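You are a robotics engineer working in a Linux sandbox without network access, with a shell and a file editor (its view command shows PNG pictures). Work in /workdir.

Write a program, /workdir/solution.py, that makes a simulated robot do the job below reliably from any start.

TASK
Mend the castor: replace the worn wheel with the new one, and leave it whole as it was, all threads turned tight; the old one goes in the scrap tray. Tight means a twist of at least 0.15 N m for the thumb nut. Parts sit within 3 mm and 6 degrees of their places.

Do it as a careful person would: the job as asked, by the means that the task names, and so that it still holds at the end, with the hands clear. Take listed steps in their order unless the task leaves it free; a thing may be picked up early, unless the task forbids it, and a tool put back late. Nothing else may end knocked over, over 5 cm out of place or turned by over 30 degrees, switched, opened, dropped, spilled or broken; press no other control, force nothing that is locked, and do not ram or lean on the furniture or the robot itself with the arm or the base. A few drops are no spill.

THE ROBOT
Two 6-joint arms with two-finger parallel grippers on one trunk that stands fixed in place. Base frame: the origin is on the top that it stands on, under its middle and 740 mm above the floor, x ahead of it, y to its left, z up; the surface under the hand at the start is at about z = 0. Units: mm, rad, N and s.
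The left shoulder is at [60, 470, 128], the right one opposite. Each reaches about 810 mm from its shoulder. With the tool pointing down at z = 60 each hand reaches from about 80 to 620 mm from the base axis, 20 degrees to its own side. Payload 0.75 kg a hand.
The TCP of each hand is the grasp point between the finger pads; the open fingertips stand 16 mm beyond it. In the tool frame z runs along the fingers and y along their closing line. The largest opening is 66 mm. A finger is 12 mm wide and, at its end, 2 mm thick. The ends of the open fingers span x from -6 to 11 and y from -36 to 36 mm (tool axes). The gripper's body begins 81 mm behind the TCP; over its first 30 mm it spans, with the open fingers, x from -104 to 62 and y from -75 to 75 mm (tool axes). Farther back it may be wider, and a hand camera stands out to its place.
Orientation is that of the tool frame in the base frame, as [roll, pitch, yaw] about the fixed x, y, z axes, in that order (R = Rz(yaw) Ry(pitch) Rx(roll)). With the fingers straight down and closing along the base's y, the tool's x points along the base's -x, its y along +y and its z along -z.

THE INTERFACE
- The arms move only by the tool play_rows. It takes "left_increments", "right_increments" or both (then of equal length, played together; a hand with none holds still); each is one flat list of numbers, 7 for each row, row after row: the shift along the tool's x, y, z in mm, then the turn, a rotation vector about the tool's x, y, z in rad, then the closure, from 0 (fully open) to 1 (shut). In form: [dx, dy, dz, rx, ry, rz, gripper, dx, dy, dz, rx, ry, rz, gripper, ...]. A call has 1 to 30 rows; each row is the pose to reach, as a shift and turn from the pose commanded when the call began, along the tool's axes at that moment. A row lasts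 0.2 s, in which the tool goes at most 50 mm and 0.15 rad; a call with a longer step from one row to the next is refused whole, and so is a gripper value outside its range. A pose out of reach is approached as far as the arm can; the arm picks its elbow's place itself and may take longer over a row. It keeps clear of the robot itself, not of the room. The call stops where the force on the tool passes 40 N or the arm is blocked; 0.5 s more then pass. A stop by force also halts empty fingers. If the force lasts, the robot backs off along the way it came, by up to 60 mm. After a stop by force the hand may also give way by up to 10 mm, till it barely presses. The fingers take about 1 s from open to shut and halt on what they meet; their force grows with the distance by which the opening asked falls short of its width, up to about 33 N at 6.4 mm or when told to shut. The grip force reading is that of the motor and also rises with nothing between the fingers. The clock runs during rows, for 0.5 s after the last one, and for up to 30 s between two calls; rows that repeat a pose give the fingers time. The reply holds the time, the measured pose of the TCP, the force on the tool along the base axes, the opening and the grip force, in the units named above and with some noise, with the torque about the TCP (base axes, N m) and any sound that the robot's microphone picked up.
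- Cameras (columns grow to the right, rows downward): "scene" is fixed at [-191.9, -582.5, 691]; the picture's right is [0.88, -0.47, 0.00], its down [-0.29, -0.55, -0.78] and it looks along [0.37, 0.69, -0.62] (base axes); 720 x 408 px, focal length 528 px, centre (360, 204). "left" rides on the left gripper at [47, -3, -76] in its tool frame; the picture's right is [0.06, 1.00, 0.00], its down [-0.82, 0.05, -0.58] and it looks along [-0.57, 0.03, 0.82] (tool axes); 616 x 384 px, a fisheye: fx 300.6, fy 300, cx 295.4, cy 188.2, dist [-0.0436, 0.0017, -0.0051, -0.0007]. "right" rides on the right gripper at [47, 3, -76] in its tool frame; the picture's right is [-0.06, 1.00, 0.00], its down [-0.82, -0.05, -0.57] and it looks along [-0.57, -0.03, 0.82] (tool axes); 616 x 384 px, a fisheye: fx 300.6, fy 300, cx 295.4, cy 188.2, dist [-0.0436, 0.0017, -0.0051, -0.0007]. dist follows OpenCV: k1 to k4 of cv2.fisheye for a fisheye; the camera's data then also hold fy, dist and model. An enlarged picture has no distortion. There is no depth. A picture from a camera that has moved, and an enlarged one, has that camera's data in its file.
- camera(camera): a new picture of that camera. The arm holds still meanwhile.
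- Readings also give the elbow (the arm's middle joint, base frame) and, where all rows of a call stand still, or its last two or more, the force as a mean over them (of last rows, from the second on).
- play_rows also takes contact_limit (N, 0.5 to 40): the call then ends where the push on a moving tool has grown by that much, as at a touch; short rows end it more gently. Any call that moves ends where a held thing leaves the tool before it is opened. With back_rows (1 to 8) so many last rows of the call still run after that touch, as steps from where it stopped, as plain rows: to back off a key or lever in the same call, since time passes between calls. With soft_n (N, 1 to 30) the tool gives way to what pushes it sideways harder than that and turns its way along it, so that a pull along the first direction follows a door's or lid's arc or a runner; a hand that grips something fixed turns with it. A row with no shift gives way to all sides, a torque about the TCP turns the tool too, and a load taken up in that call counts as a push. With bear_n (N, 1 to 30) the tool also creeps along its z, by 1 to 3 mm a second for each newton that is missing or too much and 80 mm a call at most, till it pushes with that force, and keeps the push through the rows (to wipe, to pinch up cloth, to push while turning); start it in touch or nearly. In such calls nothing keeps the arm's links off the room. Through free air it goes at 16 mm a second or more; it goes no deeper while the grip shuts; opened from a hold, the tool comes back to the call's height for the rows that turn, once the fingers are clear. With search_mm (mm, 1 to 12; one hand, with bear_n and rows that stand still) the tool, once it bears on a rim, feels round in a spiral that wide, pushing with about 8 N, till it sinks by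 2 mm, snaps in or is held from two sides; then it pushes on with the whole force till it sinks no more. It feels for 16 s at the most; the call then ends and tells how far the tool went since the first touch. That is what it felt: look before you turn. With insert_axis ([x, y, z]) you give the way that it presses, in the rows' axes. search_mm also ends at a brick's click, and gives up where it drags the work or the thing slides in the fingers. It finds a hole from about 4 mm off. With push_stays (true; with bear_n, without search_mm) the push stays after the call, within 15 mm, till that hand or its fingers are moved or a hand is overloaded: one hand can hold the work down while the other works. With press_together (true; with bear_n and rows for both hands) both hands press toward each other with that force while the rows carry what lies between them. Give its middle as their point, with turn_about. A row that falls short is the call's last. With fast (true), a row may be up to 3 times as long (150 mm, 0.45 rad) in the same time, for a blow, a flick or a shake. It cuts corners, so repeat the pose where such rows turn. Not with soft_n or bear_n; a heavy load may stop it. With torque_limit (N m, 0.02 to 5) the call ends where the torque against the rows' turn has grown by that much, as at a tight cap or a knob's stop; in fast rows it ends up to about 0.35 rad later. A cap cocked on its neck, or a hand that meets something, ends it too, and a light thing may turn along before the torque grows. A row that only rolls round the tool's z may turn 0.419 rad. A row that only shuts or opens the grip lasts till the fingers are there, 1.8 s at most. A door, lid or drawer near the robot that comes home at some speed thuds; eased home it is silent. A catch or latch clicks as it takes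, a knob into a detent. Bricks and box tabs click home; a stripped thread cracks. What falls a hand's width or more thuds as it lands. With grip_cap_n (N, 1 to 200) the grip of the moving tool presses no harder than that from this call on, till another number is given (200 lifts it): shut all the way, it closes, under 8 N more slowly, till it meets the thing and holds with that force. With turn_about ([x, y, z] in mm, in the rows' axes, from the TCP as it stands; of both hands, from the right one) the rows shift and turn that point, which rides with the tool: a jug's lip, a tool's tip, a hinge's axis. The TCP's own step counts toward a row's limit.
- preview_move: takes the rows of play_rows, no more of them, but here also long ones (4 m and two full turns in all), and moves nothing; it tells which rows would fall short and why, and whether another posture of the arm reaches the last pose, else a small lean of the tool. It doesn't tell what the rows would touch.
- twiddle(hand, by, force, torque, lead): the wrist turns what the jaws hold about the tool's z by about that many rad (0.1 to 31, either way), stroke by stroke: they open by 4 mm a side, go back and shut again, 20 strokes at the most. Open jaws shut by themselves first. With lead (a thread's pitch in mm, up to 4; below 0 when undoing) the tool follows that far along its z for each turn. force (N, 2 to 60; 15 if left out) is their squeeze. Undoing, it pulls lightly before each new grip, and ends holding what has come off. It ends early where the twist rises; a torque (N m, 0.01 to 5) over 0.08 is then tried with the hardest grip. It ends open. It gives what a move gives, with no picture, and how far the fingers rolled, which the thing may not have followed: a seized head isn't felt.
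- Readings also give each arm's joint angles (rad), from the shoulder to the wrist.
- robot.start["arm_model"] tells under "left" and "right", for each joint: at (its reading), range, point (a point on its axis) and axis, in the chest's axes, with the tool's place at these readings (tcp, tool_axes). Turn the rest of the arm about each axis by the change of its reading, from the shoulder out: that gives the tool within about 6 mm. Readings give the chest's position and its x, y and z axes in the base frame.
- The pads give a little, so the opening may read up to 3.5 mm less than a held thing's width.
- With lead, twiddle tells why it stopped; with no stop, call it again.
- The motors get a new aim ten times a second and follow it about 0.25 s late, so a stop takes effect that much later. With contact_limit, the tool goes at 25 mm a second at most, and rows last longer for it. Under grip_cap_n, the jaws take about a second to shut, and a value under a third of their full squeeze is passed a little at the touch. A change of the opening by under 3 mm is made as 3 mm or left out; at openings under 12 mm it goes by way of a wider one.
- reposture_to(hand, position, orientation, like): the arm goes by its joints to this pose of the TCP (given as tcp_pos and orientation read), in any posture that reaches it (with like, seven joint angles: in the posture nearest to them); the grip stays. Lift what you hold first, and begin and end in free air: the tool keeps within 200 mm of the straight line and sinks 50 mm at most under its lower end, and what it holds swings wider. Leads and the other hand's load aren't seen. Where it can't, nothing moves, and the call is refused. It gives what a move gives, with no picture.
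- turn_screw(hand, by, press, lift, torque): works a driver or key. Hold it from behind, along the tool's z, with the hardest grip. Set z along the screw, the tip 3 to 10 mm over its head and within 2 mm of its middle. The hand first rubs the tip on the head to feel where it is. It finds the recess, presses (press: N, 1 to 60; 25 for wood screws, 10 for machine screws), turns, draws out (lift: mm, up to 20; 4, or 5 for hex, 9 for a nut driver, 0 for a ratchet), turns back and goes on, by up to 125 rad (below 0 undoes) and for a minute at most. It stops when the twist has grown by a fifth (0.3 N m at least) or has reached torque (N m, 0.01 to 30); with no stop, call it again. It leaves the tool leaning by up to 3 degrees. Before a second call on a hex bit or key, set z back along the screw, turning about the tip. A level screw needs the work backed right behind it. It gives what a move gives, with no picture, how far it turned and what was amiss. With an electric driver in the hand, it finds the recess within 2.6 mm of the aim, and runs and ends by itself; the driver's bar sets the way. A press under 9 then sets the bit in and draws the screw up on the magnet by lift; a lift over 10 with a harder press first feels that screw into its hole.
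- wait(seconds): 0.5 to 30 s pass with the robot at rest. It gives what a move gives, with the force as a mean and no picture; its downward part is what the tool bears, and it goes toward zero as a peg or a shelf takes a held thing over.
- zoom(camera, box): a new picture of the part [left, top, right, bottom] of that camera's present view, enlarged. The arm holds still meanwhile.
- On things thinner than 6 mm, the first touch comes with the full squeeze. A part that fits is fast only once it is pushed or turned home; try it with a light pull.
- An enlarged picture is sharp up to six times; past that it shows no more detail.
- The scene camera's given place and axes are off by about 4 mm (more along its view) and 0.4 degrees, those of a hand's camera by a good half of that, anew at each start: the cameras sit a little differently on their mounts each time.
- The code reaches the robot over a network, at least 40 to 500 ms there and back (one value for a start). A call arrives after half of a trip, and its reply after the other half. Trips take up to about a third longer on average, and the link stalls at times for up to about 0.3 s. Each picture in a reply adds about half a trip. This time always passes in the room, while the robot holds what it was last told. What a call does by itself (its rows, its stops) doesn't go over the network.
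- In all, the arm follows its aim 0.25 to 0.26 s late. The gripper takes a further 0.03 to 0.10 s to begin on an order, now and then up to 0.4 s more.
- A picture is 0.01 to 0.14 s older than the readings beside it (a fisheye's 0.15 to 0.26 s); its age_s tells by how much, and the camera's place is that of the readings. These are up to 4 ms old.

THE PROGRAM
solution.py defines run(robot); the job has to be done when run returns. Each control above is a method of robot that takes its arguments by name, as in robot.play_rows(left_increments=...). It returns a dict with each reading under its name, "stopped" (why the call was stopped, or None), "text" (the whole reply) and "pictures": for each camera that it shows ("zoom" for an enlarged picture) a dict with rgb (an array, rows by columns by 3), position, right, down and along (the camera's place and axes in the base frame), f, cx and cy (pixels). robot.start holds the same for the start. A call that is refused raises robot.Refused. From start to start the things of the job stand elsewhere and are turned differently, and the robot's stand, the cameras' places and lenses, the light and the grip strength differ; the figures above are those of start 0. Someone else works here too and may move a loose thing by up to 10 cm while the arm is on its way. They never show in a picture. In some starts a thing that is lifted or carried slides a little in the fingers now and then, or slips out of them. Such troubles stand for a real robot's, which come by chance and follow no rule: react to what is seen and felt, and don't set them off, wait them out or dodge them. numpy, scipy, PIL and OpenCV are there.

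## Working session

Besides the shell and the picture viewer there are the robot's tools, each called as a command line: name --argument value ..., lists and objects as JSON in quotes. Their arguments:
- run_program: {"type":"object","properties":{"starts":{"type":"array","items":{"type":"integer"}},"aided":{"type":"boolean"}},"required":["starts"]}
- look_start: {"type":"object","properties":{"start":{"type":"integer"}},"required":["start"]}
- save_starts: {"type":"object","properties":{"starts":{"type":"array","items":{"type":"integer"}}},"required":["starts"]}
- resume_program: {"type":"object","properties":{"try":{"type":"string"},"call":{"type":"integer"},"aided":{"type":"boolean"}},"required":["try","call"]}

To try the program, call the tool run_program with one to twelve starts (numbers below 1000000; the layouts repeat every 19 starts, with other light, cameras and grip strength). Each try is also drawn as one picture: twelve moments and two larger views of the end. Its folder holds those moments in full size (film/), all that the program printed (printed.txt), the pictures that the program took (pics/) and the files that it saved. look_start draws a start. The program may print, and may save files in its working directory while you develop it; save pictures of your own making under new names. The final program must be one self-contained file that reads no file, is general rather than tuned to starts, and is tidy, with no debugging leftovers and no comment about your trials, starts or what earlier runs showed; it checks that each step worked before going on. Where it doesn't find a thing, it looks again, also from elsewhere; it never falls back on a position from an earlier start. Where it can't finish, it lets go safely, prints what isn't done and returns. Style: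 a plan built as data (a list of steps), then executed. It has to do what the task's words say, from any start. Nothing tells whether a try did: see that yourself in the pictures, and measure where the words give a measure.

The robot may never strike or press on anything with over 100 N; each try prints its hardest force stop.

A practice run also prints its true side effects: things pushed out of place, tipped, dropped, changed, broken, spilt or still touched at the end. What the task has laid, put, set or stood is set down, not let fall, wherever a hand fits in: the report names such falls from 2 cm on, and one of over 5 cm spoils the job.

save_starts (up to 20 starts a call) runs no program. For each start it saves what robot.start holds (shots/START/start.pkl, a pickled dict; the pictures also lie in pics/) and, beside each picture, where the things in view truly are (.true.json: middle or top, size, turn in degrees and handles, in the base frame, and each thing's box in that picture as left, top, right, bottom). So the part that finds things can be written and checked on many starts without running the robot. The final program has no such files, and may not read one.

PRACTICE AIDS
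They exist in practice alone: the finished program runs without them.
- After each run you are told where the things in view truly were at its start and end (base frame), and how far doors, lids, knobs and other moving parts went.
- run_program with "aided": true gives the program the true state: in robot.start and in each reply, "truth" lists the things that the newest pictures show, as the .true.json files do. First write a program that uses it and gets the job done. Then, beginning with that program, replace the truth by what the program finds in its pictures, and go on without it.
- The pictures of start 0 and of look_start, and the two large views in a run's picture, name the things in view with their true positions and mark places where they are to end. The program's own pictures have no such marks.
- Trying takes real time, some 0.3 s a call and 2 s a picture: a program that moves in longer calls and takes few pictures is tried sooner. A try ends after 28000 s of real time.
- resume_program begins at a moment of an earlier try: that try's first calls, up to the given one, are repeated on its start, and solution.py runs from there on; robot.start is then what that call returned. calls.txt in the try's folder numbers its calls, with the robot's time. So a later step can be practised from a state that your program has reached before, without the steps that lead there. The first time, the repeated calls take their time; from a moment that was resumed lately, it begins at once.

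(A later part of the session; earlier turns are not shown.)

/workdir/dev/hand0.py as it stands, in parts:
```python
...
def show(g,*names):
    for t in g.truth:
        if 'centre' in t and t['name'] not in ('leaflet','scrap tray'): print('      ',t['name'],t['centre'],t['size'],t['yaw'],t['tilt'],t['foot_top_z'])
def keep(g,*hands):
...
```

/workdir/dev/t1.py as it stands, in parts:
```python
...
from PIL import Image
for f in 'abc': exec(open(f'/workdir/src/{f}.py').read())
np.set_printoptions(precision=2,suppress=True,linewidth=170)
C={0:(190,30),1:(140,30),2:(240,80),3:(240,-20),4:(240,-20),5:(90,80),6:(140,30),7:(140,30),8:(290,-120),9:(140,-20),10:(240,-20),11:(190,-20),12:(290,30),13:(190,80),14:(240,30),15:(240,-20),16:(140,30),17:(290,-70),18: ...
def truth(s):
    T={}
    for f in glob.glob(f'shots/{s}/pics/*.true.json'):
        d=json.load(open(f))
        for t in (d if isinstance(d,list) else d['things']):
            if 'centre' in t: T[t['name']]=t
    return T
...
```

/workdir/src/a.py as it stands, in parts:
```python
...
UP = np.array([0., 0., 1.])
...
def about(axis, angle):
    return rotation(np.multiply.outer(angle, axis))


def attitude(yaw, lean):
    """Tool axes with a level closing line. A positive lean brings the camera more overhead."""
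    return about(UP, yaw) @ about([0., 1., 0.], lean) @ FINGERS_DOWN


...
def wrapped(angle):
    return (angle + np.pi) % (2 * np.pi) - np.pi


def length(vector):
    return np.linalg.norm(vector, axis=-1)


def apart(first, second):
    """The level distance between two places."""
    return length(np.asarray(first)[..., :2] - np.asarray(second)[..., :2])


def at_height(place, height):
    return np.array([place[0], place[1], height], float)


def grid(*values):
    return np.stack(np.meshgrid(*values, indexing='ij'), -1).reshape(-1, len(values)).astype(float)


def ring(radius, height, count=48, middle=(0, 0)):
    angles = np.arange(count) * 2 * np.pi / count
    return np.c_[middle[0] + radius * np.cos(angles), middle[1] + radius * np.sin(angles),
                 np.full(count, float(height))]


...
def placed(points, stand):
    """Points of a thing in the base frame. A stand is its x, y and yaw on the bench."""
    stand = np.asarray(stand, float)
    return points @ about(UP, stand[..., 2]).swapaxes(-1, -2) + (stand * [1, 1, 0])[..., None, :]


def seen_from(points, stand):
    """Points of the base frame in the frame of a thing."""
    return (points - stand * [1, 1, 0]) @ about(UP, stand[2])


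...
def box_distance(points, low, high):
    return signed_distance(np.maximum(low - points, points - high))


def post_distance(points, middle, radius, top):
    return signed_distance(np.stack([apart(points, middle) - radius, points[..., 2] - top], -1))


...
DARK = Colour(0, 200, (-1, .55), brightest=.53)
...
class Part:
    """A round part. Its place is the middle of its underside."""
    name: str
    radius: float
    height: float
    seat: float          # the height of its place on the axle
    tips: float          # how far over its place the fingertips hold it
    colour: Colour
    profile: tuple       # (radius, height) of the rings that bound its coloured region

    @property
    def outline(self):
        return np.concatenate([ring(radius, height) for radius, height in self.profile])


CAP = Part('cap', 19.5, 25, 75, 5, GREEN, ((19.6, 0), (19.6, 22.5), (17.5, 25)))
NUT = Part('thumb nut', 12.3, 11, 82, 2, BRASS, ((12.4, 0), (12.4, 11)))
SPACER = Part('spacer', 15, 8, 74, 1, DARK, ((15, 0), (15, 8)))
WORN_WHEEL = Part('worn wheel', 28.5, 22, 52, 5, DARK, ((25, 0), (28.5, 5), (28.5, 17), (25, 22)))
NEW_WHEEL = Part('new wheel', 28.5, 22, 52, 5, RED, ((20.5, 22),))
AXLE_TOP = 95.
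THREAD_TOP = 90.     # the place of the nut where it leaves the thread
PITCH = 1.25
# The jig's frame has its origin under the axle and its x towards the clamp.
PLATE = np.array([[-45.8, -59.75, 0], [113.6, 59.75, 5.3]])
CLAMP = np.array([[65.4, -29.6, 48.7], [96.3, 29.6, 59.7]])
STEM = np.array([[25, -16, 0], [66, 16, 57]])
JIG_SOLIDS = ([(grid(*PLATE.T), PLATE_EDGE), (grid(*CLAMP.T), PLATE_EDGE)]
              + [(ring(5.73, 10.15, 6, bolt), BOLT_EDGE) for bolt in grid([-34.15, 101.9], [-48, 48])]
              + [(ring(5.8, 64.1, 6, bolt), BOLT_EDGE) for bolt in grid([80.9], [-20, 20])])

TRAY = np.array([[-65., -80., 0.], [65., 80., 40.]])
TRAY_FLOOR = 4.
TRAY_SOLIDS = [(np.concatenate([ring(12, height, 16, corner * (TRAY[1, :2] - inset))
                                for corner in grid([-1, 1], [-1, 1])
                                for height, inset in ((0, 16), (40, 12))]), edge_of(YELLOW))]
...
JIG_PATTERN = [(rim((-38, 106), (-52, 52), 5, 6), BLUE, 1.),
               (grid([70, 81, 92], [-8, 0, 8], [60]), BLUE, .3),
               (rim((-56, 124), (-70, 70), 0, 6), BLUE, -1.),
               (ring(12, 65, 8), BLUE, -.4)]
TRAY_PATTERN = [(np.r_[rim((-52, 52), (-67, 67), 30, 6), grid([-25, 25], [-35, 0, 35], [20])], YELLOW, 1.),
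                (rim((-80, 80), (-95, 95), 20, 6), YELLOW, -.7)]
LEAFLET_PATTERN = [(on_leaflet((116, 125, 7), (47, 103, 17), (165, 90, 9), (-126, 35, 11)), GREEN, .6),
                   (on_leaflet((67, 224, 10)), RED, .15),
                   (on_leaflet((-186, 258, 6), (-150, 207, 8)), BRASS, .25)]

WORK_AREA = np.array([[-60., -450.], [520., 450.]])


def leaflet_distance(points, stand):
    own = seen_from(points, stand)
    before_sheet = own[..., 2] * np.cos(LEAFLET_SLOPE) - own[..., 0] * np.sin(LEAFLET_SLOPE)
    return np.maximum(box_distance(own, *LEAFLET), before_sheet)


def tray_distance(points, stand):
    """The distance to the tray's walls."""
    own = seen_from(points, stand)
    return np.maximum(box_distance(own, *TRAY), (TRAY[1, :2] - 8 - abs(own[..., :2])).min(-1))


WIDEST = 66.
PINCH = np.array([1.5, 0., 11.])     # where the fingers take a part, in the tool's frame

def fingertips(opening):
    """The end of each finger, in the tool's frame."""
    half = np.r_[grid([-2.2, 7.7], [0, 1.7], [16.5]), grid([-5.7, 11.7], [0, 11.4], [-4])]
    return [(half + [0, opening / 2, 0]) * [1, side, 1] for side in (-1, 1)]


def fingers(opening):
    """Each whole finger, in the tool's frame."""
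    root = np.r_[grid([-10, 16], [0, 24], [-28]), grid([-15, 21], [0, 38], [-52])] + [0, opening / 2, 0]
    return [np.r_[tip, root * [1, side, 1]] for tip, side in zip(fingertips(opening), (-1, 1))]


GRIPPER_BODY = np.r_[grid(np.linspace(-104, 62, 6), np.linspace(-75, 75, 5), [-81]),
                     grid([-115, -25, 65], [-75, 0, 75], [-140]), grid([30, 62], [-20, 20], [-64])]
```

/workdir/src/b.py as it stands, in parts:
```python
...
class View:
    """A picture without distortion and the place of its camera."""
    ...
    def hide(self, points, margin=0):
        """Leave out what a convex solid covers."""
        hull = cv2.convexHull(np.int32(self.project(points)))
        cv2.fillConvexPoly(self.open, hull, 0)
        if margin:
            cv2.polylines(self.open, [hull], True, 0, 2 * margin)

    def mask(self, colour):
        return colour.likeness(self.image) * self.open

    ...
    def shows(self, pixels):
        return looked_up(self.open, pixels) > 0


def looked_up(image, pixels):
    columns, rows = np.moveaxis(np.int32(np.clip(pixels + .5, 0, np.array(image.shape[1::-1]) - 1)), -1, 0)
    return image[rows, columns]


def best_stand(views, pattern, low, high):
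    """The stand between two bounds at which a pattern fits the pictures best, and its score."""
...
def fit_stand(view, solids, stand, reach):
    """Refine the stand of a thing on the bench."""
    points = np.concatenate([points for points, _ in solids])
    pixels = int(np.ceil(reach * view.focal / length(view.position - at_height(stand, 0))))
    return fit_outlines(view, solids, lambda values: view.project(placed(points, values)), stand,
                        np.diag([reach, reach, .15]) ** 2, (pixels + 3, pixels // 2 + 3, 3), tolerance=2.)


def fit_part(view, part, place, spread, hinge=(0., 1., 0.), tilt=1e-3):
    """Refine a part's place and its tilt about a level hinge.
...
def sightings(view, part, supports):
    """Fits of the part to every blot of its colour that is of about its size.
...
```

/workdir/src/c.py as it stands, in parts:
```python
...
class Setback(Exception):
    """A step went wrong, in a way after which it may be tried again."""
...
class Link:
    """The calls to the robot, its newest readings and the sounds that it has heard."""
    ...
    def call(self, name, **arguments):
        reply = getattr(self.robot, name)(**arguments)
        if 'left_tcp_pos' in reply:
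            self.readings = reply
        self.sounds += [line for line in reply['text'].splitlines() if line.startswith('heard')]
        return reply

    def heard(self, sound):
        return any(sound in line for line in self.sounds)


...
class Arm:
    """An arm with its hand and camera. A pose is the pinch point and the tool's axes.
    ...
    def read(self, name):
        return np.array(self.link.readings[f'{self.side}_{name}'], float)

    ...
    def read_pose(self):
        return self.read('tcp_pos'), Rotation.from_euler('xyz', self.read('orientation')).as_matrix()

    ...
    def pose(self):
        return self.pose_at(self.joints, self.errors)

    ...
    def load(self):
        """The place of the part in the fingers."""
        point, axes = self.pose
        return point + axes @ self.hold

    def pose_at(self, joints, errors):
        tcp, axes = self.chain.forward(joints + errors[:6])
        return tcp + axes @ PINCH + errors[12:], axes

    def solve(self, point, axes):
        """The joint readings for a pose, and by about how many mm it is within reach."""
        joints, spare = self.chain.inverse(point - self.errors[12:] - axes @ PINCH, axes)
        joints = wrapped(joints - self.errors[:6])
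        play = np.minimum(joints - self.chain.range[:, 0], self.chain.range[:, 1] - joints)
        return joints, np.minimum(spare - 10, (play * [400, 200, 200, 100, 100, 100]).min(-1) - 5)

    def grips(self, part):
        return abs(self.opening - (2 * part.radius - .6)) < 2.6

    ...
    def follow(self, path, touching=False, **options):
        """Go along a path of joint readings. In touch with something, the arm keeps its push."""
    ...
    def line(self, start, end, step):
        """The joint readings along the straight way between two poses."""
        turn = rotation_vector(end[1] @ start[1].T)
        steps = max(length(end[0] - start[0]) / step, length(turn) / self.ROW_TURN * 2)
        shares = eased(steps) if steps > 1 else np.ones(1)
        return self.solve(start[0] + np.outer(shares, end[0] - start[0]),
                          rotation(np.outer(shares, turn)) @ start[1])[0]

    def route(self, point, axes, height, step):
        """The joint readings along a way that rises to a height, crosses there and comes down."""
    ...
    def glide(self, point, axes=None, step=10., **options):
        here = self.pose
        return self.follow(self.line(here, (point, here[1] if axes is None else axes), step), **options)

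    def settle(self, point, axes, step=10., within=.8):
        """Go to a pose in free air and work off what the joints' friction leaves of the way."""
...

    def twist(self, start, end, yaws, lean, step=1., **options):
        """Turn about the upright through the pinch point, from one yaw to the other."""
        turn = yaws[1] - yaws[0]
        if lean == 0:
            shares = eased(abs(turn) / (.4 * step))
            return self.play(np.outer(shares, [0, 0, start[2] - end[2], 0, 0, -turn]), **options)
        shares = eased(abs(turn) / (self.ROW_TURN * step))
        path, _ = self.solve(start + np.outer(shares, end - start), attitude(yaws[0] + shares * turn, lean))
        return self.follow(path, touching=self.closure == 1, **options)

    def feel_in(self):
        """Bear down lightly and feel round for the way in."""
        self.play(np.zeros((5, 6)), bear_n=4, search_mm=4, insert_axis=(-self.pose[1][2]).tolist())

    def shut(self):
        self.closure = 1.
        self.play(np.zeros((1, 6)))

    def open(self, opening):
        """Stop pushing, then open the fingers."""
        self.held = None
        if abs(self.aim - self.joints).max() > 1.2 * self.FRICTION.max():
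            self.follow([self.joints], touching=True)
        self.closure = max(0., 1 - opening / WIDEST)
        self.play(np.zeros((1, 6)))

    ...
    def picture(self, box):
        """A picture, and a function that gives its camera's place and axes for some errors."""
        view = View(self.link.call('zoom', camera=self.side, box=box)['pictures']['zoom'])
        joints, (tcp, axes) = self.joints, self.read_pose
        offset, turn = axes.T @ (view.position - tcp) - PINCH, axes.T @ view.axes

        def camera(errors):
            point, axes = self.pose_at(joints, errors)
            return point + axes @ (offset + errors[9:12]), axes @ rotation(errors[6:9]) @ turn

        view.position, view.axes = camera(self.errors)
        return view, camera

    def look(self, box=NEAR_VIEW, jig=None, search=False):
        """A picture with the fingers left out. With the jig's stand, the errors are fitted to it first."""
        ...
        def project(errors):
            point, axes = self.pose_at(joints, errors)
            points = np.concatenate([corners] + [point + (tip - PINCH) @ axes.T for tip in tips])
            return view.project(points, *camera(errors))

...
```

View /workdir/v/a.png

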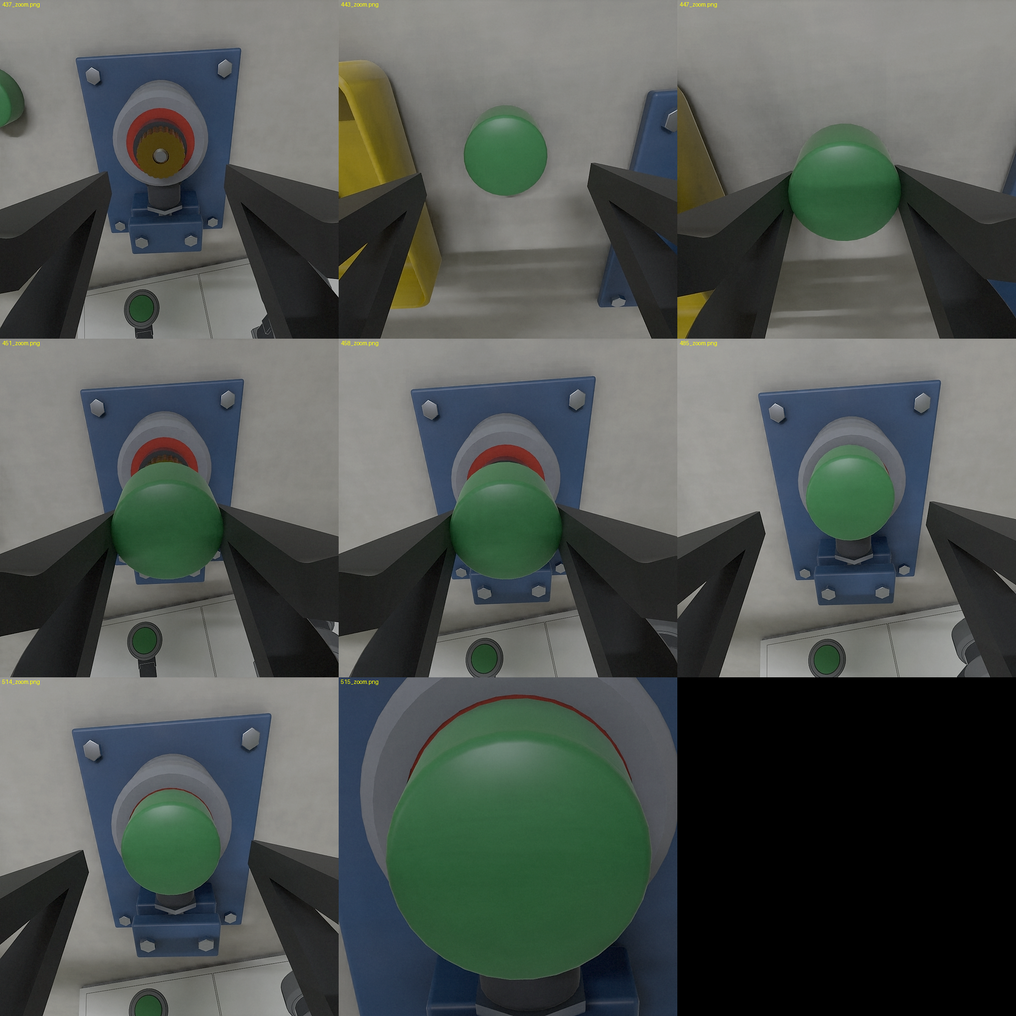

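```bash
cd /workdir; python3 - <<'E'
p='/workdir/src/a.py'; s=open(p).read()
s=s.replace("((19.6, 0), (19.6, 22.5), (17.5, 25))","((20.4, 0), (20.3, 19.3), (17, 22), (6, 25))")
s=s.replace("[[-45.8, -59.75, 0], [113.6, 59.75, 5.3]]","[[-44.8, -59.75, 0], [114.6, 59.75, 5.3]]")
s=s.replace("[[65.4, -29.6, 48.7], [96.3, 29.6, 59.7]]","[[66.4, -29.6, 48.7], [97.3, 29.6, 59.7]]")
s=s.replace('''STEM = np.array([[25, -16, 0], [66, 16, 57]])
''','''PILLAR = np.array([[62., -30., 0.], [98., 30., 65.]])
STEM = np.array([[25., -16., 0.], [66., 16., 57.]])
BOLTS = grid([-33.15, 102.9], [-48, 48])
''')
s=s.replace("for bolt in grid([-34.15, 101.9], [-48, 48])]","for bolt in BOLTS]").replace("grid([80.9], [-20, 20])","grid([81.9], [-20, 20])")
s=s.replace("PINCH = np.array([1.5, 0., 11.])","PINCH = np.array([1., 0., 11.])")
s=s.replace('''    @property
    def outline(self):
        return np.concatenate([ring(radius, height) for radius, height in self.profile])
''','''    @property
    def outline(self):
        return np.concatenate([ring(radius, height) for radius, height in self.profile])

    @property
    def opening(self):
        """How far the fingers open to pass it."""
        return min(WIDEST, 2 * self.radius + 16)
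''')
s=s.replace('''WORK_AREA = np.array([[-60., -450.], [520., 450.]])
''','''WORK_AREA = np.array([[-60., -450.], [520., 450.]])

# The robot's trunk and the feet of its arms, as posts: middle, radius and top.
ROBOT_POSTS = [((0, 0), 52, 115), ((-25, 0), 42, 400), ((60, 470), 100, 130), ((60, -470), 100, 130)]
''')
s=s.replace('''GRIPPER_BODY = np.r_[grid(np.linspace(-104, 62, 6), np.linspace(-75, 75, 5), [-81]),
                     grid([-115, -25, 65], [-75, 0, 75], [-140]), grid([30, 62], [-20, 20], [-64])]
''','''def hand_points(opening, point, axes):
    """Points all over the hand at some poses."""
    body = [grid(np.linspace(-104, 62, 6), np.linspace(-75, 75, 7), [-81]),
            grid([-115, -25, 65], [-75, 0, 75], [-140]), grid([30, 62], [-20, 20], [-64])]
    return point[..., None, :] + (np.concatenate(fingers(opening) + body) - PINCH) @ axes.swapaxes(-1, -2)


def tips_below(axes):
    """How far the fingers reach below the pinch point."""
    return -((np.concatenate(fingertips(0)) - PINCH) @ axes.swapaxes(-1, -2))[..., 2].min(-1)


def pinch_for(part, place, axes):
    """The pinch point that holds a part at a place."""
    return place + np.multiply.outer(part.tips + tips_below(axes), UP)
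''')
open(p,'w').write(s)
E
cat > src/d.py <<'E'


# ---------------------------------------------------------------------------- the bench

TRAVEL_HEIGHT = 135.     # of the pinch point; clears the castor and the tray
REST_HEIGHT = 300.       # clears the leaflet as well
LEANS = (0, .15, .3, .45, .6)


@dataclass
class Grasp:
    arm: Arm
    lean: float
    yaw: float
    cost: float

    @property
    def axes(self):
        return attitude(self.yaw, self.lean)


class Bench:
    """Where things are, and how a hand can get at them."""

    def __init__(self):
        self.jig = self.tray = self.leaflet = None
        self.places = {}         # where each part was last
        self.unsure = set()      # the parts that may have left that place

    def axle(self, height):
        return at_height(self.jig, height)

    def on_axle(self, place):
        return apart(place, self.jig) < 8

    def in_tray(self, place):
        return self.tray is not None and (abs(seen_from(place, self.tray)[:2]) < TRAY[1, :2] - 8).all()

    def on_plate(self, place):
        return box_distance(seen_from(at_height(place, 1), self.jig), *PLATE) < 0

    def clearance(self, points, place=None):
        """The distance of points from all things but those at or under the given place."""
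        own = seen_from(points, self.jig)
        posts = ROBOT_POSTS + [(self.jig, 29, NEW_WHEEL.seat), (self.jig, 4, AXLE_TOP)]
        posts += [(bolt, 6, 10) for bolt in placed(np.c_[BOLTS, np.zeros(len(BOLTS))], self.jig)]
        posts += [(where, part.radius, where[2] + part.height)
                  for part, where in self.places.items() if part not in self.unsure]
        distances = [post_distance(points, *post) for post in posts
                     if place is None or apart(post[0], place) > 10]
        distances += [box_distance(own, *PILLAR), box_distance(own, *STEM),
                      leaflet_distance(points, self.leaflet)]
        if self.tray is not None:
            distances.append(tray_distance(points, self.tray))
        if place is None or not self.on_plate(place):
            distances.append(box_distance(own, *PLATE))
        return np.min(distances, 0)

    def room(self, arm, part, place, axes):
        """For each attitude of the hand: the mm that it has to spare, in reach and clearance, at a part."""
        pinch = pinch_for(part, place, axes)
        above = np.maximum(pinch, [-np.inf, -np.inf, TRAVEL_HEIGHT])
        return np.min([arm.solve(pinch, axes)[1], arm.solve(above, axes)[1],
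                       self.clearance(hand_points(part.opening, pinch, axes), place).min(-1)], 0)

    def grasp(self, arm, part, place, lean, wanted=12):
        """The best yaw for a part at a place. Its cost is infinite where the hand has no room."""
        yaws = np.arange(-21, 21) * .15
        room = self.room(arm, part, place, attitude(yaws, lean))
        costs = np.where(room < 0, np.inf, 25 * lean + 2 * abs(yaws) + 2 * np.maximum(0, wanted - room))
        return Grasp(arm, lean, yaws[costs.argmin()], costs.min())

    def parking(self, arm, part):
        """A free spot near the jig for the part in this hand, and the grasp that puts it there."""
        spots = self.axle(0) + grid(np.arange(-200, 201, 25), np.arange(-275, 276, 25), [0])
        free = (spots[:, 0] > 70) & (self.clearance(spots + 3 * UP) > part.radius + 30)
        free &= box_distance(seen_from(spots + 3 * UP, self.tray), *TRAY) > part.radius + 35
        for other, place in self.places.items():
            free &= (apart(spots, place) > other.radius + 60) | (other is part)
        options = []
        for spot in sorted(spots[free], key=lambda spot: apart(spot, self.jig)):
            grasp = self.grasp(arm, part, spot, arm.lean, wanted=20)
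            if np.isfinite(grasp.cost):
                options.append((grasp.cost + .1 * apart(spot, self.jig), spot, grasp))
            if len(options) == 16:
                break
        if not options:
            raise Setback(f'there is no free spot for the {part.name}')
        return min(options, key=lambda option: option[0])[1:]

    def strokes(self, arm, lean):
        """The widest range of yaws through which this hand can turn the nut."""
        yaws = np.arange(-62, 63) * .08
        good = self.room(arm, NUT, self.axle(NUT.seat), attitude(yaws, lean)) > 3
        runs = [run for run in np.split(yaws[good], np.nonzero(np.diff(yaws[good]) > .1)[0] + 1) if len(run)]
        if not runs:
            return 0., 0.
        run = max(runs, key=lambda run: min(np.ptp(run), 4.4) - .01 * abs(run).min())
        half = min(np.ptp(run), 4.4) / 2
        middle = np.clip(0, run[0] + half, run[-1] - half)
        return middle - half, middle + half

    def sight(self, view, part):
        """Note where the picture shows the part. Returns whether it does."""
        def in_view(place):
            return ((WORK_AREA[0] < place[:2]).all() and (place[:2] < WORK_AREA[1]).all()
                    and leaflet_distance(np.linspace(view.position, place, 100), self.leaflet).min() > 0)

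        def free(place):
            return in_view(place) and self.clearance(place + UP * 12) > part.radius / 3

        supports = [(0, lambda place: free(place) and not self.on_plate(place) and not self.in_tray(place)),
                    (TRAY_FLOOR, self.in_tray),
                    (PLATE[1, 2], lambda place: free(place) and self.on_plate(place))]
        supports += [(height, self.on_axle) for height in (part.seat, part.seat + 8, AXLE_TOP)]
        self.unsure.add(part)
        fits = [fit for fit in sightings(view, part, supports) if fit.support > .6]
        if fits:
            self.places[part] = max(fits, key=lambda fit: fit.support).values[:3]
            self.unsure.discard(part)
        return bool(fits)


def agreement(view, pattern, stand):
    """The share of a pattern's points in view that show what they should."""
    right = []
    for points, colour, weight in pattern:
        pixels = view.project(placed(points, stand))
        right += list((looked_up(view.mask(colour), pixels[view.shows(pixels)]) > .5) == (weight > 0))
    return np.mean(right) if right else 1.


# ---------------------------------------------------------------------------- the job

class Job:
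    """The steps of the job. Each checks its result and can be taken up again after a setback."""

    TIGHT = .3           # the twist that the nut is given: twice what it must have

    def __init__(self, robot):
        self.link = Link(robot)
        self.arms = [Arm(self.link, side) for side in ('left', 'right')]
        self.bench = Bench()
        self.busy = list(self.arms)      # the arms that are not at rest

    # ---- getting about

    def rest(self, arm):
        if arm in self.busy:
            point = np.array([230., 380. * np.sign(arm.chain.shoulder[1]), REST_HEIGHT])
            self.cross(arm, point, attitude(0, 0))
            self.busy.remove(arm)

    def cross(self, arm, point, axes):
        """Go to a pose by the lowest way that keeps clear of the leaflet."""
        def room(route):
            points, turns = arm.pose_at(route, arm.errors)
            clearance = leaflet_distance(hand_points(arm.opening, points, turns), self.bench.leaflet).min()
            return min(20, clearance, arm.solve(points, turns)[1].min() + 20)

        heights = [REST_HEIGHT] if self.bench.leaflet is None else np.linspace(TRAVEL_HEIGHT, REST_HEIGHT, 4)
        routes = [arm.route(point, axes, height, 18 if arm.held else 32) for height in heights]
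        arm.follow(routes[0] if len(routes) == 1 else max(routes, key=lambda route: round(room(route) / 4)))

    def hover(self, arm, place, axes, height=TRAVEL_HEIGHT):
        """Bring a hand over a place, with the other one out of the way."""
        for other in self.arms:
            if other is not arm:
                self.rest(other)
        self.busy = [arm]
        self.cross(arm, at_height(place, height), axes)

    def lift(self, arm):
        point, _ = arm.pose
        if point[2] < TRAVEL_HEIGHT - 8:
            arm.glide(at_height(point, TRAVEL_HEIGHT), step=6 if arm.held else 12)

    def choose(self, part, places, arms=None, leans=LEANS, wanted=12):
        """The grasp at the first place, by a hand and at a lean that suit all the places."""
        options = [[self.bench.grasp(arm, part, place, lean, wanted) for place in places]
                   for arm in arms or self.arms for lean in leans]
        best = min(options, key=lambda grasps: sum(grasp.cost for grasp in grasps)
                   + 5 * (grasps[0].arm not in self.busy))
        if not all(np.isfinite(grasp.cost) for grasp in best):
            raise Setback(f'no hand has room for the {part.name}')
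        return best[0]

    # ---- finding things

    def scene(self):
        return View(self.link.call('camera', camera='scene')['pictures']['scene'])

    def lookouts(self):
        """Pictures of the bench from one place after another."""
        yield self.scene()
        for arm in self.arms:
            self.rest(arm)
        scene = self.scene()
        yield scene
        size = np.array(scene.open.shape[::-1])
        for pixel in scene.project(grid([110, 300], [0, 260, -260], [0])):
            corner = np.int32(np.clip(pixel - size / 5, 0, size * .6))
            box = np.r_[corner, corner + size * .4].astype(int).tolist()
            yield View(self.link.call('zoom', camera='scene', box=box)['pictures']['zoom'])
        for across in (70, 280):
            for arm in self.arms:
                side = np.sign(arm.chain.shoulder[1])
                point = np.array([250., across * side, REST_HEIGHT])
                for yaw in side * np.array([1.4, 0, -1.5, -3.]):
                    if not arm.held and arm.solve(point, attitude(yaw, 0))[1] > 0:
                        self.hover(arm, point, attitude(yaw, 0), REST_HEIGHT)
                        yield arm.look(Arm.WIDE_VIEW)

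    def find_stand(self, name, pattern, solids, turn, least):
        for view in self.lookouts():
            stand, score = best_stand([view], pattern, [*WORK_AREA[0], -turn], [*WORK_AREA[1], turn])
            if score > least:
                return fit_stand(view, solids, stand, 12).values
        raise Setback(f'the {name} is nowhere to be seen')

    def find_tray(self):
        if self.bench.tray is None:
            self.bench.tray = self.find_stand('scrap tray', TRAY_PATTERN, TRAY_SOLIDS, np.pi / 2, .66)
        return at_height(self.bench.tray, TRAY_FLOOR)

    def find_leaflet(self):
        jig, views = self.bench.jig, []
        for view in self.lookouts():
            view.hide(placed(np.r_[grid(*PLATE.T), ring(30, 105)], jig))
            view.hide(placed(grid(*TRAY.T), self.bench.tray), margin=3)
            views.append(view)
            stand, score = best_stand(views[-2:], LEAFLET_PATTERN, [*(jig[:2] + [90, -250]), -.7],
                                      [*(jig[:2] + [330, 350]), .7])
            if score > .6:
                return stand
        raise Setback('the leaflet is nowhere to be seen')

    def find(self, part):
        """The place of a part; it is sought first if it may have moved."""
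        bench = self.bench
        if part in bench.unsure and not any(bench.sight(view, part) for view in self.near_and_far()):
            if part.colour is not DARK or not bench.on_axle(bench.places[part]):
                raise Setback(f'the {part.name} is nowhere to be seen')
            bench.unsure.discard(part)       # it doesn't show on the dark castor; the fingers will tell
        return bench.places[part]

    def near_and_far(self):
        for arm in self.busy:
            yield arm.look(Arm.WIDE_VIEW)
        yield from self.lookouts()

    def confirm(self, arm, part, place, within):
        """Check in a picture that the part is at a place, and note just where."""
        view = arm.look(jig=self.bench.jig if self.bench.on_axle(place) else None)
        fit = fit_part(view, part, place, (3, 3, 3 if self.bench.on_axle(place) else 1.5))
        if fit.support > .6:
            self.bench.places[part] = fit.values[:3]
            self.bench.unsure.discard(part)
        elif not self.bench.sight(view, part):
            raise Setback(f'the {part.name} is not in view')
        if length(self.bench.places[part] - place) > within:
            raise Setback(f'the {part.name} is not where it was expected')
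        return self.bench.places[part]

    # ---- handling parts

    def fetch(self, part, *targets):
        """Have the part in a hand that can also bring it to the targets. Returns that arm."""
        for arm in self.arms:
            if arm.held is part:
                return arm
        place = self.find(part)
        grasp = self.choose(part, [place, *targets])
        arm, axes, on_axle = grasp.arm, grasp.axes, self.bench.on_axle(place)
        self.hover(arm, place, axes)
        arm.open(part.opening)
        for gap in (None, 14):
            if gap:
                arm.settle(pinch_for(part, place, axes) + UP * (part.height - part.tips + gap), axes, 16, 1.5)
            if on_axle:
                arm.look(jig=self.bench.jig)
            else:
                place = self.confirm(arm, part, place, within=15)
        pinch = pinch_for(part, place, axes)
        arm.settle(pinch + UP * (part.height - part.tips + 5), axes, within=1.2)
        arm.settle(pinch, axes, step=4, within=1.)
        arm.shut()
        self.bench.unsure.add(part)
        if not arm.grips(part):
            raise Setback(f'the fingers have not got the {part.name}')
        self.take_hold(arm, part, place, grasp.lean)
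        return arm

    def take_hold(self, arm, part, place, lean):
        point, axes = arm.pose
        arm.held, arm.lean, arm.hold = part, lean, axes.T @ (place - point) * [1, 0, 1]
        self.bench.unsure.add(part)
        self.lift(arm)

    def check_hold(self, arm, view):
        """See how the part sits in the fingers now."""
        part, (point, axes) = arm.held, arm.pose
        hinge = axes[:, 1] * [1, 1, 0] / length(axes[:2, 1])
        fits = [fit_part(view, part, arm.load, spread, hinge, tilt=.05) for spread in ((1.5, .7, 1), (5, 1, 5))]
        fit = fits[1] if fits[1].support > fits[0].support + .1 else fits[0]
        if fit.support > .25:
            middle = UP * part.height / 2
            arm.hold = axes.T @ (fit.values[:3] + middle - about(hinge, fit.values[3]) @ middle - point)

    def bring(self, arm, place, axes):
        """The pinch point that brings the part in the fingers to a place."""
        return place - axes @ arm.hold

    def set_down(self, arm, place, axes):
        """Lower the part in the fingers on to the bench or the tray's floor, and leave it there."""
        part, point = arm.held, self.bring(arm, place, axes)
        self.bench.places[part] = place
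        arm.glide(point + 48 * UP, axes, step=14)
        arm.glide(point - 4 * UP, axes, step=5, touching=True, contact_limit=14)
        if arm.load[2] > place[2] + 5:
            raise Setback(f'something is in the way of the {part.name}')
        self.let_go(arm, place, within=15)

    def let_go(self, arm, place, within):
        part = arm.held
        arm.open(part.opening)
        self.lift(arm)
        self.confirm(arm, part, place, within)

    def put_aside(self, arm):
        spot, grasp = self.bench.parking(arm, arm.held)
        self.hover(arm, spot, grasp.axes)
        self.check_hold(arm, arm.look())
        self.set_down(arm, spot, grasp.axes)

    def slide_on(self, arm, axes, depth):
        """Lower the part in the fingers down the axle, till its place is at a height."""
        part, bench = arm.held, self.bench
        for height in (None, AXLE_TOP + 8):
            if height:
                arm.settle(self.bring(arm, bench.axle(height), axes), axes, step=6, within=1.)
            self.check_hold(arm, arm.look(jig=bench.jig))
        arm.settle(self.bring(arm, bench.axle(AXLE_TOP + 4), axes), axes, step=4, within=.6)
        searches = 0
        while arm.load[2] > depth + 2.5:
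            height = max(arm.load[2] - (12 if arm.load[2] > AXLE_TOP - 4 else 9), depth - 2)
            arm.glide(self.bring(arm, bench.axle(height), axes), axes, step=3, touching=True)
            if arm.load[2] > max(height + 4.5, depth + 2.5):
                if searches == 2:
                    raise Setback(f'the {part.name} does not go on the axle')
                searches += 1
                arm.feel_in()

    # ---- turning the nut

    def nut_turner(self):
        """The hand, the lean and the range of yaws that turn the nut best."""
        options = [(arm, lean, self.bench.strokes(arm, lean)) for arm in self.arms for lean in LEANS]
        arm, lean, yaws = max(options, key=lambda option: (
            np.ptp(option[2]) - 3 * option[1] + .2 * (option[0] in self.busy) if np.ptp(option[2]) else -np.inf))
        if np.ptp(yaws) < .5:
            raise Setback('no hand has room to turn the nut')
        return arm, lean, yaws

    def nut_pinch(self, height, lean):
        return pinch_for(NUT, self.bench.axle(height), attitude(0, lean))

    def nut_height(self, arm, expected):
        fit = fit_part(arm.look(jig=self.bench.jig), NUT, self.bench.axle(expected), (1, 1, 4))
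        if fit.support < .4 or not self.bench.on_axle(fit.values):
            self.bench.unsure.add(NUT)
            raise Setback('the nut is not on the axle')
        self.bench.places[NUT] = self.bench.axle(np.clip(fit.values[2], NUT.seat, THREAD_TOP))
        return fit.values[2]

    def grip_nut(self, arm, height, yaw, lean):
        arm.settle(self.nut_pinch(height, lean), attitude(yaw, lean), step=5, within=1.2)
        arm.shut()
        if not arm.grips(NUT):
            raise Setback('the fingers have not got the nut')

    def work_nut(self, arm, lean, yaws, **options):
        """Turn the nut stroke by stroke from the first yaw to the second.

        After each stroke, still holding it, yield its height and whether the stroke was stopped.
        """
        height = self.bench.places[NUT][2]
        turn, unseen = yaws[1] - yaws[0], np.inf
        self.hover(arm, self.bench.jig, attitude(yaws[0], lean))
        arm.open(NUT.opening)
        for _ in range(int(12 * 2 * np.pi / abs(turn))):
            if unseen > 8:
                height, unseen = np.clip(self.nut_height(arm, height), NUT.seat, THREAD_TOP), 0
            self.grip_nut(arm, height, yaws[0], lean)
            start = self.nut_pinch(height, lean)
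            height = np.clip(height + turn * PITCH / (2 * np.pi), NUT.seat, THREAD_TOP)
            end = self.nut_pinch(height, lean)
            stopped = arm.twist(start, end, yaws, lean, **options)
            unseen += abs(turn)
            yield height, stopped
            self.swing_back(arm, end, yaws, lean)
        raise Setback('the nut turns on and on')

    def swing_back(self, arm, point, yaws, lean):
        arm.open(NUT.opening)
        across = arm.pose[1][:, 1]
        yaw = np.mean(yaws) + wrapped(np.arctan2(-across[0], across[1]) - np.mean(yaws))
        arm.twist(point, point, (yaw, yaws[0]), lean)

    def nip_up(self, arm, height, yaws, lean):
        """Grip the nut anew and turn it on in small steps. Returns the greatest twist that it took."""
        point = self.nut_pinch(height, lean)
        self.swing_back(arm, point, yaws, lean)
        friction = abs(arm.wrist_twist)
        self.grip_nut(arm, height, yaws[0], lean)
        greatest = 0
        for yaw in np.arange(yaws[0] - .1, max(yaws[1], yaws[0] - 1.6), -.1):
            arm.follow([arm.solve(point, attitude(yaw, lean))[0]], touching=True)
            greatest = max(greatest, (arm.wrist_twist - friction) / np.cos(lean))
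            if greatest > self.TIGHT:
                break
        return greatest

    # ---- the steps

    def survey(self):
        """Find the things, then learn from the jig where each hand truly is."""
        bench = self.bench
        for arm in self.arms:
            self.rest(arm)
        bench.jig = self.find_stand('jig', JIG_PATTERN, JIG_SOLIDS, np.pi, .75)
        self.find_tray()
        bench.leaflet = self.find_leaflet()
        bench.places = {part: bench.axle(part.seat) for part in (CAP, NUT, SPACER, WORN_WHEEL)}
        bench.unsure = {NEW_WHEEL}
        self.find(NEW_WHEEL)
        for arm in self.arms:
            axes = self.choose(CAP, [bench.axle(165)], [arm], wanted=30).axes
            self.hover(arm, bench.jig, axes, 180)
            arm.look(jig=bench.jig, search=True)
            self.hover(arm, bench.jig, axes)
            self.confirm(arm, CAP, bench.axle(CAP.seat), within=5)
        bench.places[CAP] = bench.axle(CAP.seat)

    def take_off(self, part):
        """Take a part off the axle and lay it on the bench."""
        if any(arm.held is part for arm in self.arms) or self.bench.on_axle(self.find(part)):
            self.put_aside(self.fetch(part))

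    def undo_nut(self):
        """Turn the nut till a light pull takes it off the axle. Ends with it in the fingers."""
        if any(arm.held for arm in self.arms) or not self.bench.on_axle(self.find(NUT)):
            return
        arm, lean, yaws = self.nut_turner()
        for height, _ in self.work_nut(arm, lean, yaws):
            if height > THREAD_TOP - .3:
                point, axes = arm.pose
                arm.glide(point + 14 * UP, step=3, touching=True)
                risen = arm.pose[0][2] - point[2]
                if risen > 9 and arm.grips(NUT):
                    return self.take_hold(arm, NUT, self.bench.axle(THREAD_TOP + risen), lean)
                arm.glide(point, axes, step=7, touching=True)

    def scrap(self, part):
        """Lay a part in the scrap tray."""
        bench = self.bench
        place = self.find_tray()
        if not any(arm.held for arm in self.arms) and bench.in_tray(self.find(part)):
            return
        arm = self.fetch(part, place)
        axes = self.choose(part, [place], [arm], [arm.lean], wanted=25).axes
        self.hover(arm, place, axes)
        view = arm.look(Arm.WIDE_VIEW)
        self.check_hold(arm, view)
        view.hide(part.outline + arm.load, margin=6)
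        if agreement(view, TRAY_PATTERN, bench.tray) < .85:
            bench.tray = None
            raise Setback('the tray is not where it was')
        self.set_down(arm, place, axes)

    def fit(self, part):
        """Slide a part on to the axle: the nut as far as its thread, the others to their seats."""
        bench = self.bench
        seat = bench.axle(THREAD_TOP if part is NUT else part.seat)
        if not any(arm.held for arm in self.arms) and length(self.find(part) - seat) < 3.5:
            return
        arm = self.fetch(part, seat)
        axes = self.choose(part, [seat], [arm], [arm.lean]).axes
        self.hover(arm, seat, axes)
        self.link.sounds.clear()
        self.slide_on(arm, axes, seat[2])
        bench.places[part] = seat
        self.let_go(arm, seat, within=3.5)

    def tighten_nut(self):
        """Run the nut down its thread and turn it tight."""
        if not self.bench.on_axle(self.find(NUT)):
            self.fit(NUT)
        arm, lean, yaws = self.nut_turner()
        for height, stopped in self.work_nut(arm, lean, yaws[::-1], torque_limit=.13):
            if stopped and self.nip_up(arm, height, yaws[::-1], lean) > .7 * self.TIGHT:
                break
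        arm.open(NUT.opening)
        self.lift(arm)
        if self.nut_height(arm, NUT.seat) > NUT.seat + 2.5:
            raise Setback('the nut binds before it is down')

    def press_cap(self):
        """Press on the cap with the fingertips till it snaps home."""
        self.fit(CAP)
        if self.link.heard('snap'):
            return
        seat = self.bench.axle(CAP.seat)
        grasp = self.choose(CAP, [seat])
        arm, axes = grasp.arm, grasp.axes
        self.hover(arm, seat, axes)
        arm.look(jig=self.bench.jig)
        arm.open(13)
        point = seat + UP * (CAP.height + tips_below(axes))
        arm.settle(point + 8 * UP, axes, within=1.2)
        for depth in range(0, 31, 5):
            arm.follow([arm.solve(point - depth * UP, axes)[0]] * 2, touching=True)
            if self.link.heard('snap'):
                break
        self.lift(arm)
        arm.open(WIDEST)
        self.confirm(arm, CAP, seat, within=3.5)
        if not self.link.heard('snap'):
            raise Setback('the cap does not snap home')

    def withdraw(self):
        for arm in self.arms:
            self.rest(arm)

    # ---- after a setback

    def recover(self):
        """Bring the hands up, and let go of whatever is not meant to be carried."""
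        for arm in self.busy:
            if not arm.held and arm.closure == 1:
                arm.open(min(WIDEST, arm.opening + 16))
            self.lift(arm)

    def give_up(self):
        """Lay down what is held and take the hands away."""
        self.recover()
        for arm in self.arms:
            if arm.held:
                self.put_aside(arm)
        self.withdraw()


# ---------------------------------------------------------------------------- the plan

@dataclass(frozen=True)
class Step:
    title: str
    action: Callable
    arguments: tuple = ()
    tries: int = 6


PLAN = [
    Step('find the things', Job.survey, tries=3),
    Step('take off the cap', Job.take_off, (CAP,)),
    Step('undo the thumb nut', Job.undo_nut),
    Step('lay the thumb nut aside', Job.take_off, (NUT,)),
    Step('take off the spacer', Job.take_off, (SPACER,)),
    Step('put the worn wheel in the scrap tray', Job.scrap, (WORN_WHEEL,)),
    Step('fit the new wheel', Job.fit, (NEW_WHEEL,)),
    Step('fit the spacer', Job.fit, (SPACER,)),
    Step('put the thumb nut on the axle', Job.fit, (NUT,)),
    Step('turn the thumb nut tight', Job.tighten_nut),
    Step('put the cap on', Job.fit, (CAP,)),
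    Step('press the cap home', Job.press_cap),
    Step('take the hands clear', Job.withdraw),
]


def attempt(job, step):
    """Try a step till it works. Returns whether it did."""
    for tried in range(step.tries):
        try:
            if tried:
                job.recover()
            step.action(job, *step.arguments)
            return True
        except (Setback, job.link.robot.Refused) as setback:
            print(f'Setback ({step.title}): {setback}')
    return False


def run(robot):
    job = Job(robot)
    for index, step in enumerate(PLAN):
        if not attempt(job, step):
            attempt(job, Step('let go', Job.give_up, tries=3))
            print('Not done: ' + '; '.join(left.title for left in PLAN[index:]))
            return
        print(f'Done: {step.title}')
E
python3 - <<'E'
p='/workdir/src/c.py'; s=open(p).read()
s=s.replace('''    def pose_at(self, joints, errors):''','''    @property
    def wrist_twist(self):
        """The torque on the last joint against a clockwise turn."""
        return -self.read('moment') @ self.read_pose[1][:, 2]

    def pose_at(self, joints, errors):''')
s=s.replace("def twist(self, start, end, yaws, lean, step=1., **options):","def twist(self, start, end, yaws, lean, **options):").replace("(.4 * step)",".4").replace("(self.ROW_TURN * step)","self.ROW_TURN")
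open(p,'w').write(s)
E
sed -i "s/for f in 'abc'/for f in 'abcd'/" dev/t1.py
cat > dev/t4.py <<'E'
import sys; sys.path.insert(0,'dev')
from t1 import *
class R: pass
for s in range(19):
    st=pickle.load(open(f'shots/{s}/start.pkl','rb')); T=truth(s); r=R(); r.start=st; J=Job(r); B=J.bench; t=time.time()
    B.jig=np.array([*C[s],0.]); tr=T['scrap tray']; B.tray=np.array([*tr['centre'][:2],np.radians(tr['yaw'])])
    v=View(st['pictures']['scene']); B.tray[2]=best_stand([v],TRAY_PATTERN,[*WORK_AREA[0],-np.pi/2],[*WORK_AREA[1],np.pi/2])[0][2]
    L=T.get('leaflet',{'centre':[375,-41],'yaw':-81}); a=np.radians(L['yaw']+90); B.leaflet=np.array([L['centre'][0]-96.5*np.cos(a),L['centre'][1]-96.5*np.sin(a),a])
    B.places={p:B.axle(p.seat) for p in (CAP,NUT,SPACER,WORN_WHEEL)}; B.places[NEW_WHEEL]=at_height(T['new wheel']['centre'],0)
    out=[]
    def g(x): return '%s%.2f/%.1f(%.0f)'%(x.arm.side[0],x.lean,x.yaw,x.cost)
    try:
        out.append('cal '+' '.join(g(J.choose(CAP,[B.axle(165)],[A],wanted=30)) for A in J.arms)); J.busy=[J.arms[1]]
        for p in (CAP,NUT,SPACER):
            if p is NUT: A,ln,y=J.nut_turner(); out.append('turn %s%.2f %.1f..%.1f'%(A.side[0],ln,*y))
            else: x=J.choose(p,[B.places[p]]); A,ln=x.arm,x.lean; out.append(g(x))
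            J.busy=[A]; A.lean=ln; B.unsure={p}; sp,x=B.parking(A,p); B.places[p]=sp; B.unsure=set(); out.append('>%d,%d(%.0f)'%(*(sp-B.axle(0))[:2],x.cost))
        tp=at_height(B.tray,4); x=J.choose(WORN_WHEEL,[B.places[WORN_WHEEL],tp]); out.append('W '+g(x)+'>'+g(J.choose(WORN_WHEEL,[tp],[x.arm],[x.lean],25))); B.places[WORN_WHEEL]=tp; J.busy=[x.arm]
        for p in (NEW_WHEEL,SPACER,NUT,CAP):
            x=J.choose(p,[B.places[p],B.axle(p.seat)]); out.append(p.name[:3]+' '+g(x)); B.places[p]=B.axle(p.seat); J.busy=[x.arm]
    except Setback as e: out.append(str(e))
    print(s,' '.join(out),'%.1fs'%(time.time()-t))
print([A.solve(np.array([230,380*np.sign(A.chain.shoulder[1]),300.]),attitude(0,0)) for A in J.arms])
E
python3 dev/t4.py
```

```text
0 cal l0.15/0.0(4) r0.15/-0.6(8) r0.15/0.0(4) >125,-175(5) turn r0.00 -1.6..2.8 >200,-225(0) r0.15/0.0(4) >125,-275(4) W r0.15/0.0(4)>r0.15/0.0(24) new l0.00/0.0(0) spa r0.15/0.0(4) thu r0.15/0.0(4) cap r0.15/-0.3(4) 2.2s
1 cal l0.30/0.1(8) r0.45/-0.3(12) r0.30/0.0(8) there is no free spot for the cap 0.6s
2 cal l0.00/0.0(0) r0.45/-1.2(14) l0.00/0.0(0) >0,125(0) turn l0.00 -2.6..1.8 >100,125(3) l0.00/0.0(0) >50,200(0) W r0.15/-2.4(25)>r0.15/0.0(24) new l0.00/0.0(0) spa l0.00/0.0(0) thu l0.00/-1.5(3) cap l0.00/0.0(0) 2.3s
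3 cal l0.15/1.1(6) r0.00/0.0(0) r0.00/0.0(0) >-75,-100(1) turn r0.00 -1.8..2.6 >100,-125(0) r0.00/0.0(0) >125,-200(0) W r0.00/0.0(0)>r0.00/0.0(20) new l0.00/0.0(0) spa r0.00/0.0(0) thu r0.00/0.0(0) cap r0.00/0.0(0) 2.9s
4 cal l0.15/1.1(6) r0.00/0.0(0) r0.00/0.0(0) >-75,-100(1) turn r0.00 -1.8..2.6 >100,-125(3) r0.00/0.0(0) >125,-200(0) W r0.00/0.0(0)>r0.00/0.0(20) new r0.30/-0.4(14) spa r0.00/0.0(0) thu r0.00/-0.8(2) cap r0.00/0.0(0) 3.3sTraceback (most recent call last):
  File "/workdir/dev/t4.py", line 6, in <module>
    B.jig=np.array([*C[s],0.]); tr=T['scrap tray']; B.tray=np.array([*tr['centre'][:2],np.radians(tr['yaw'])])
                                   ~^^^^^^^^^^^^^^
KeyError: 'scrap tray'
```

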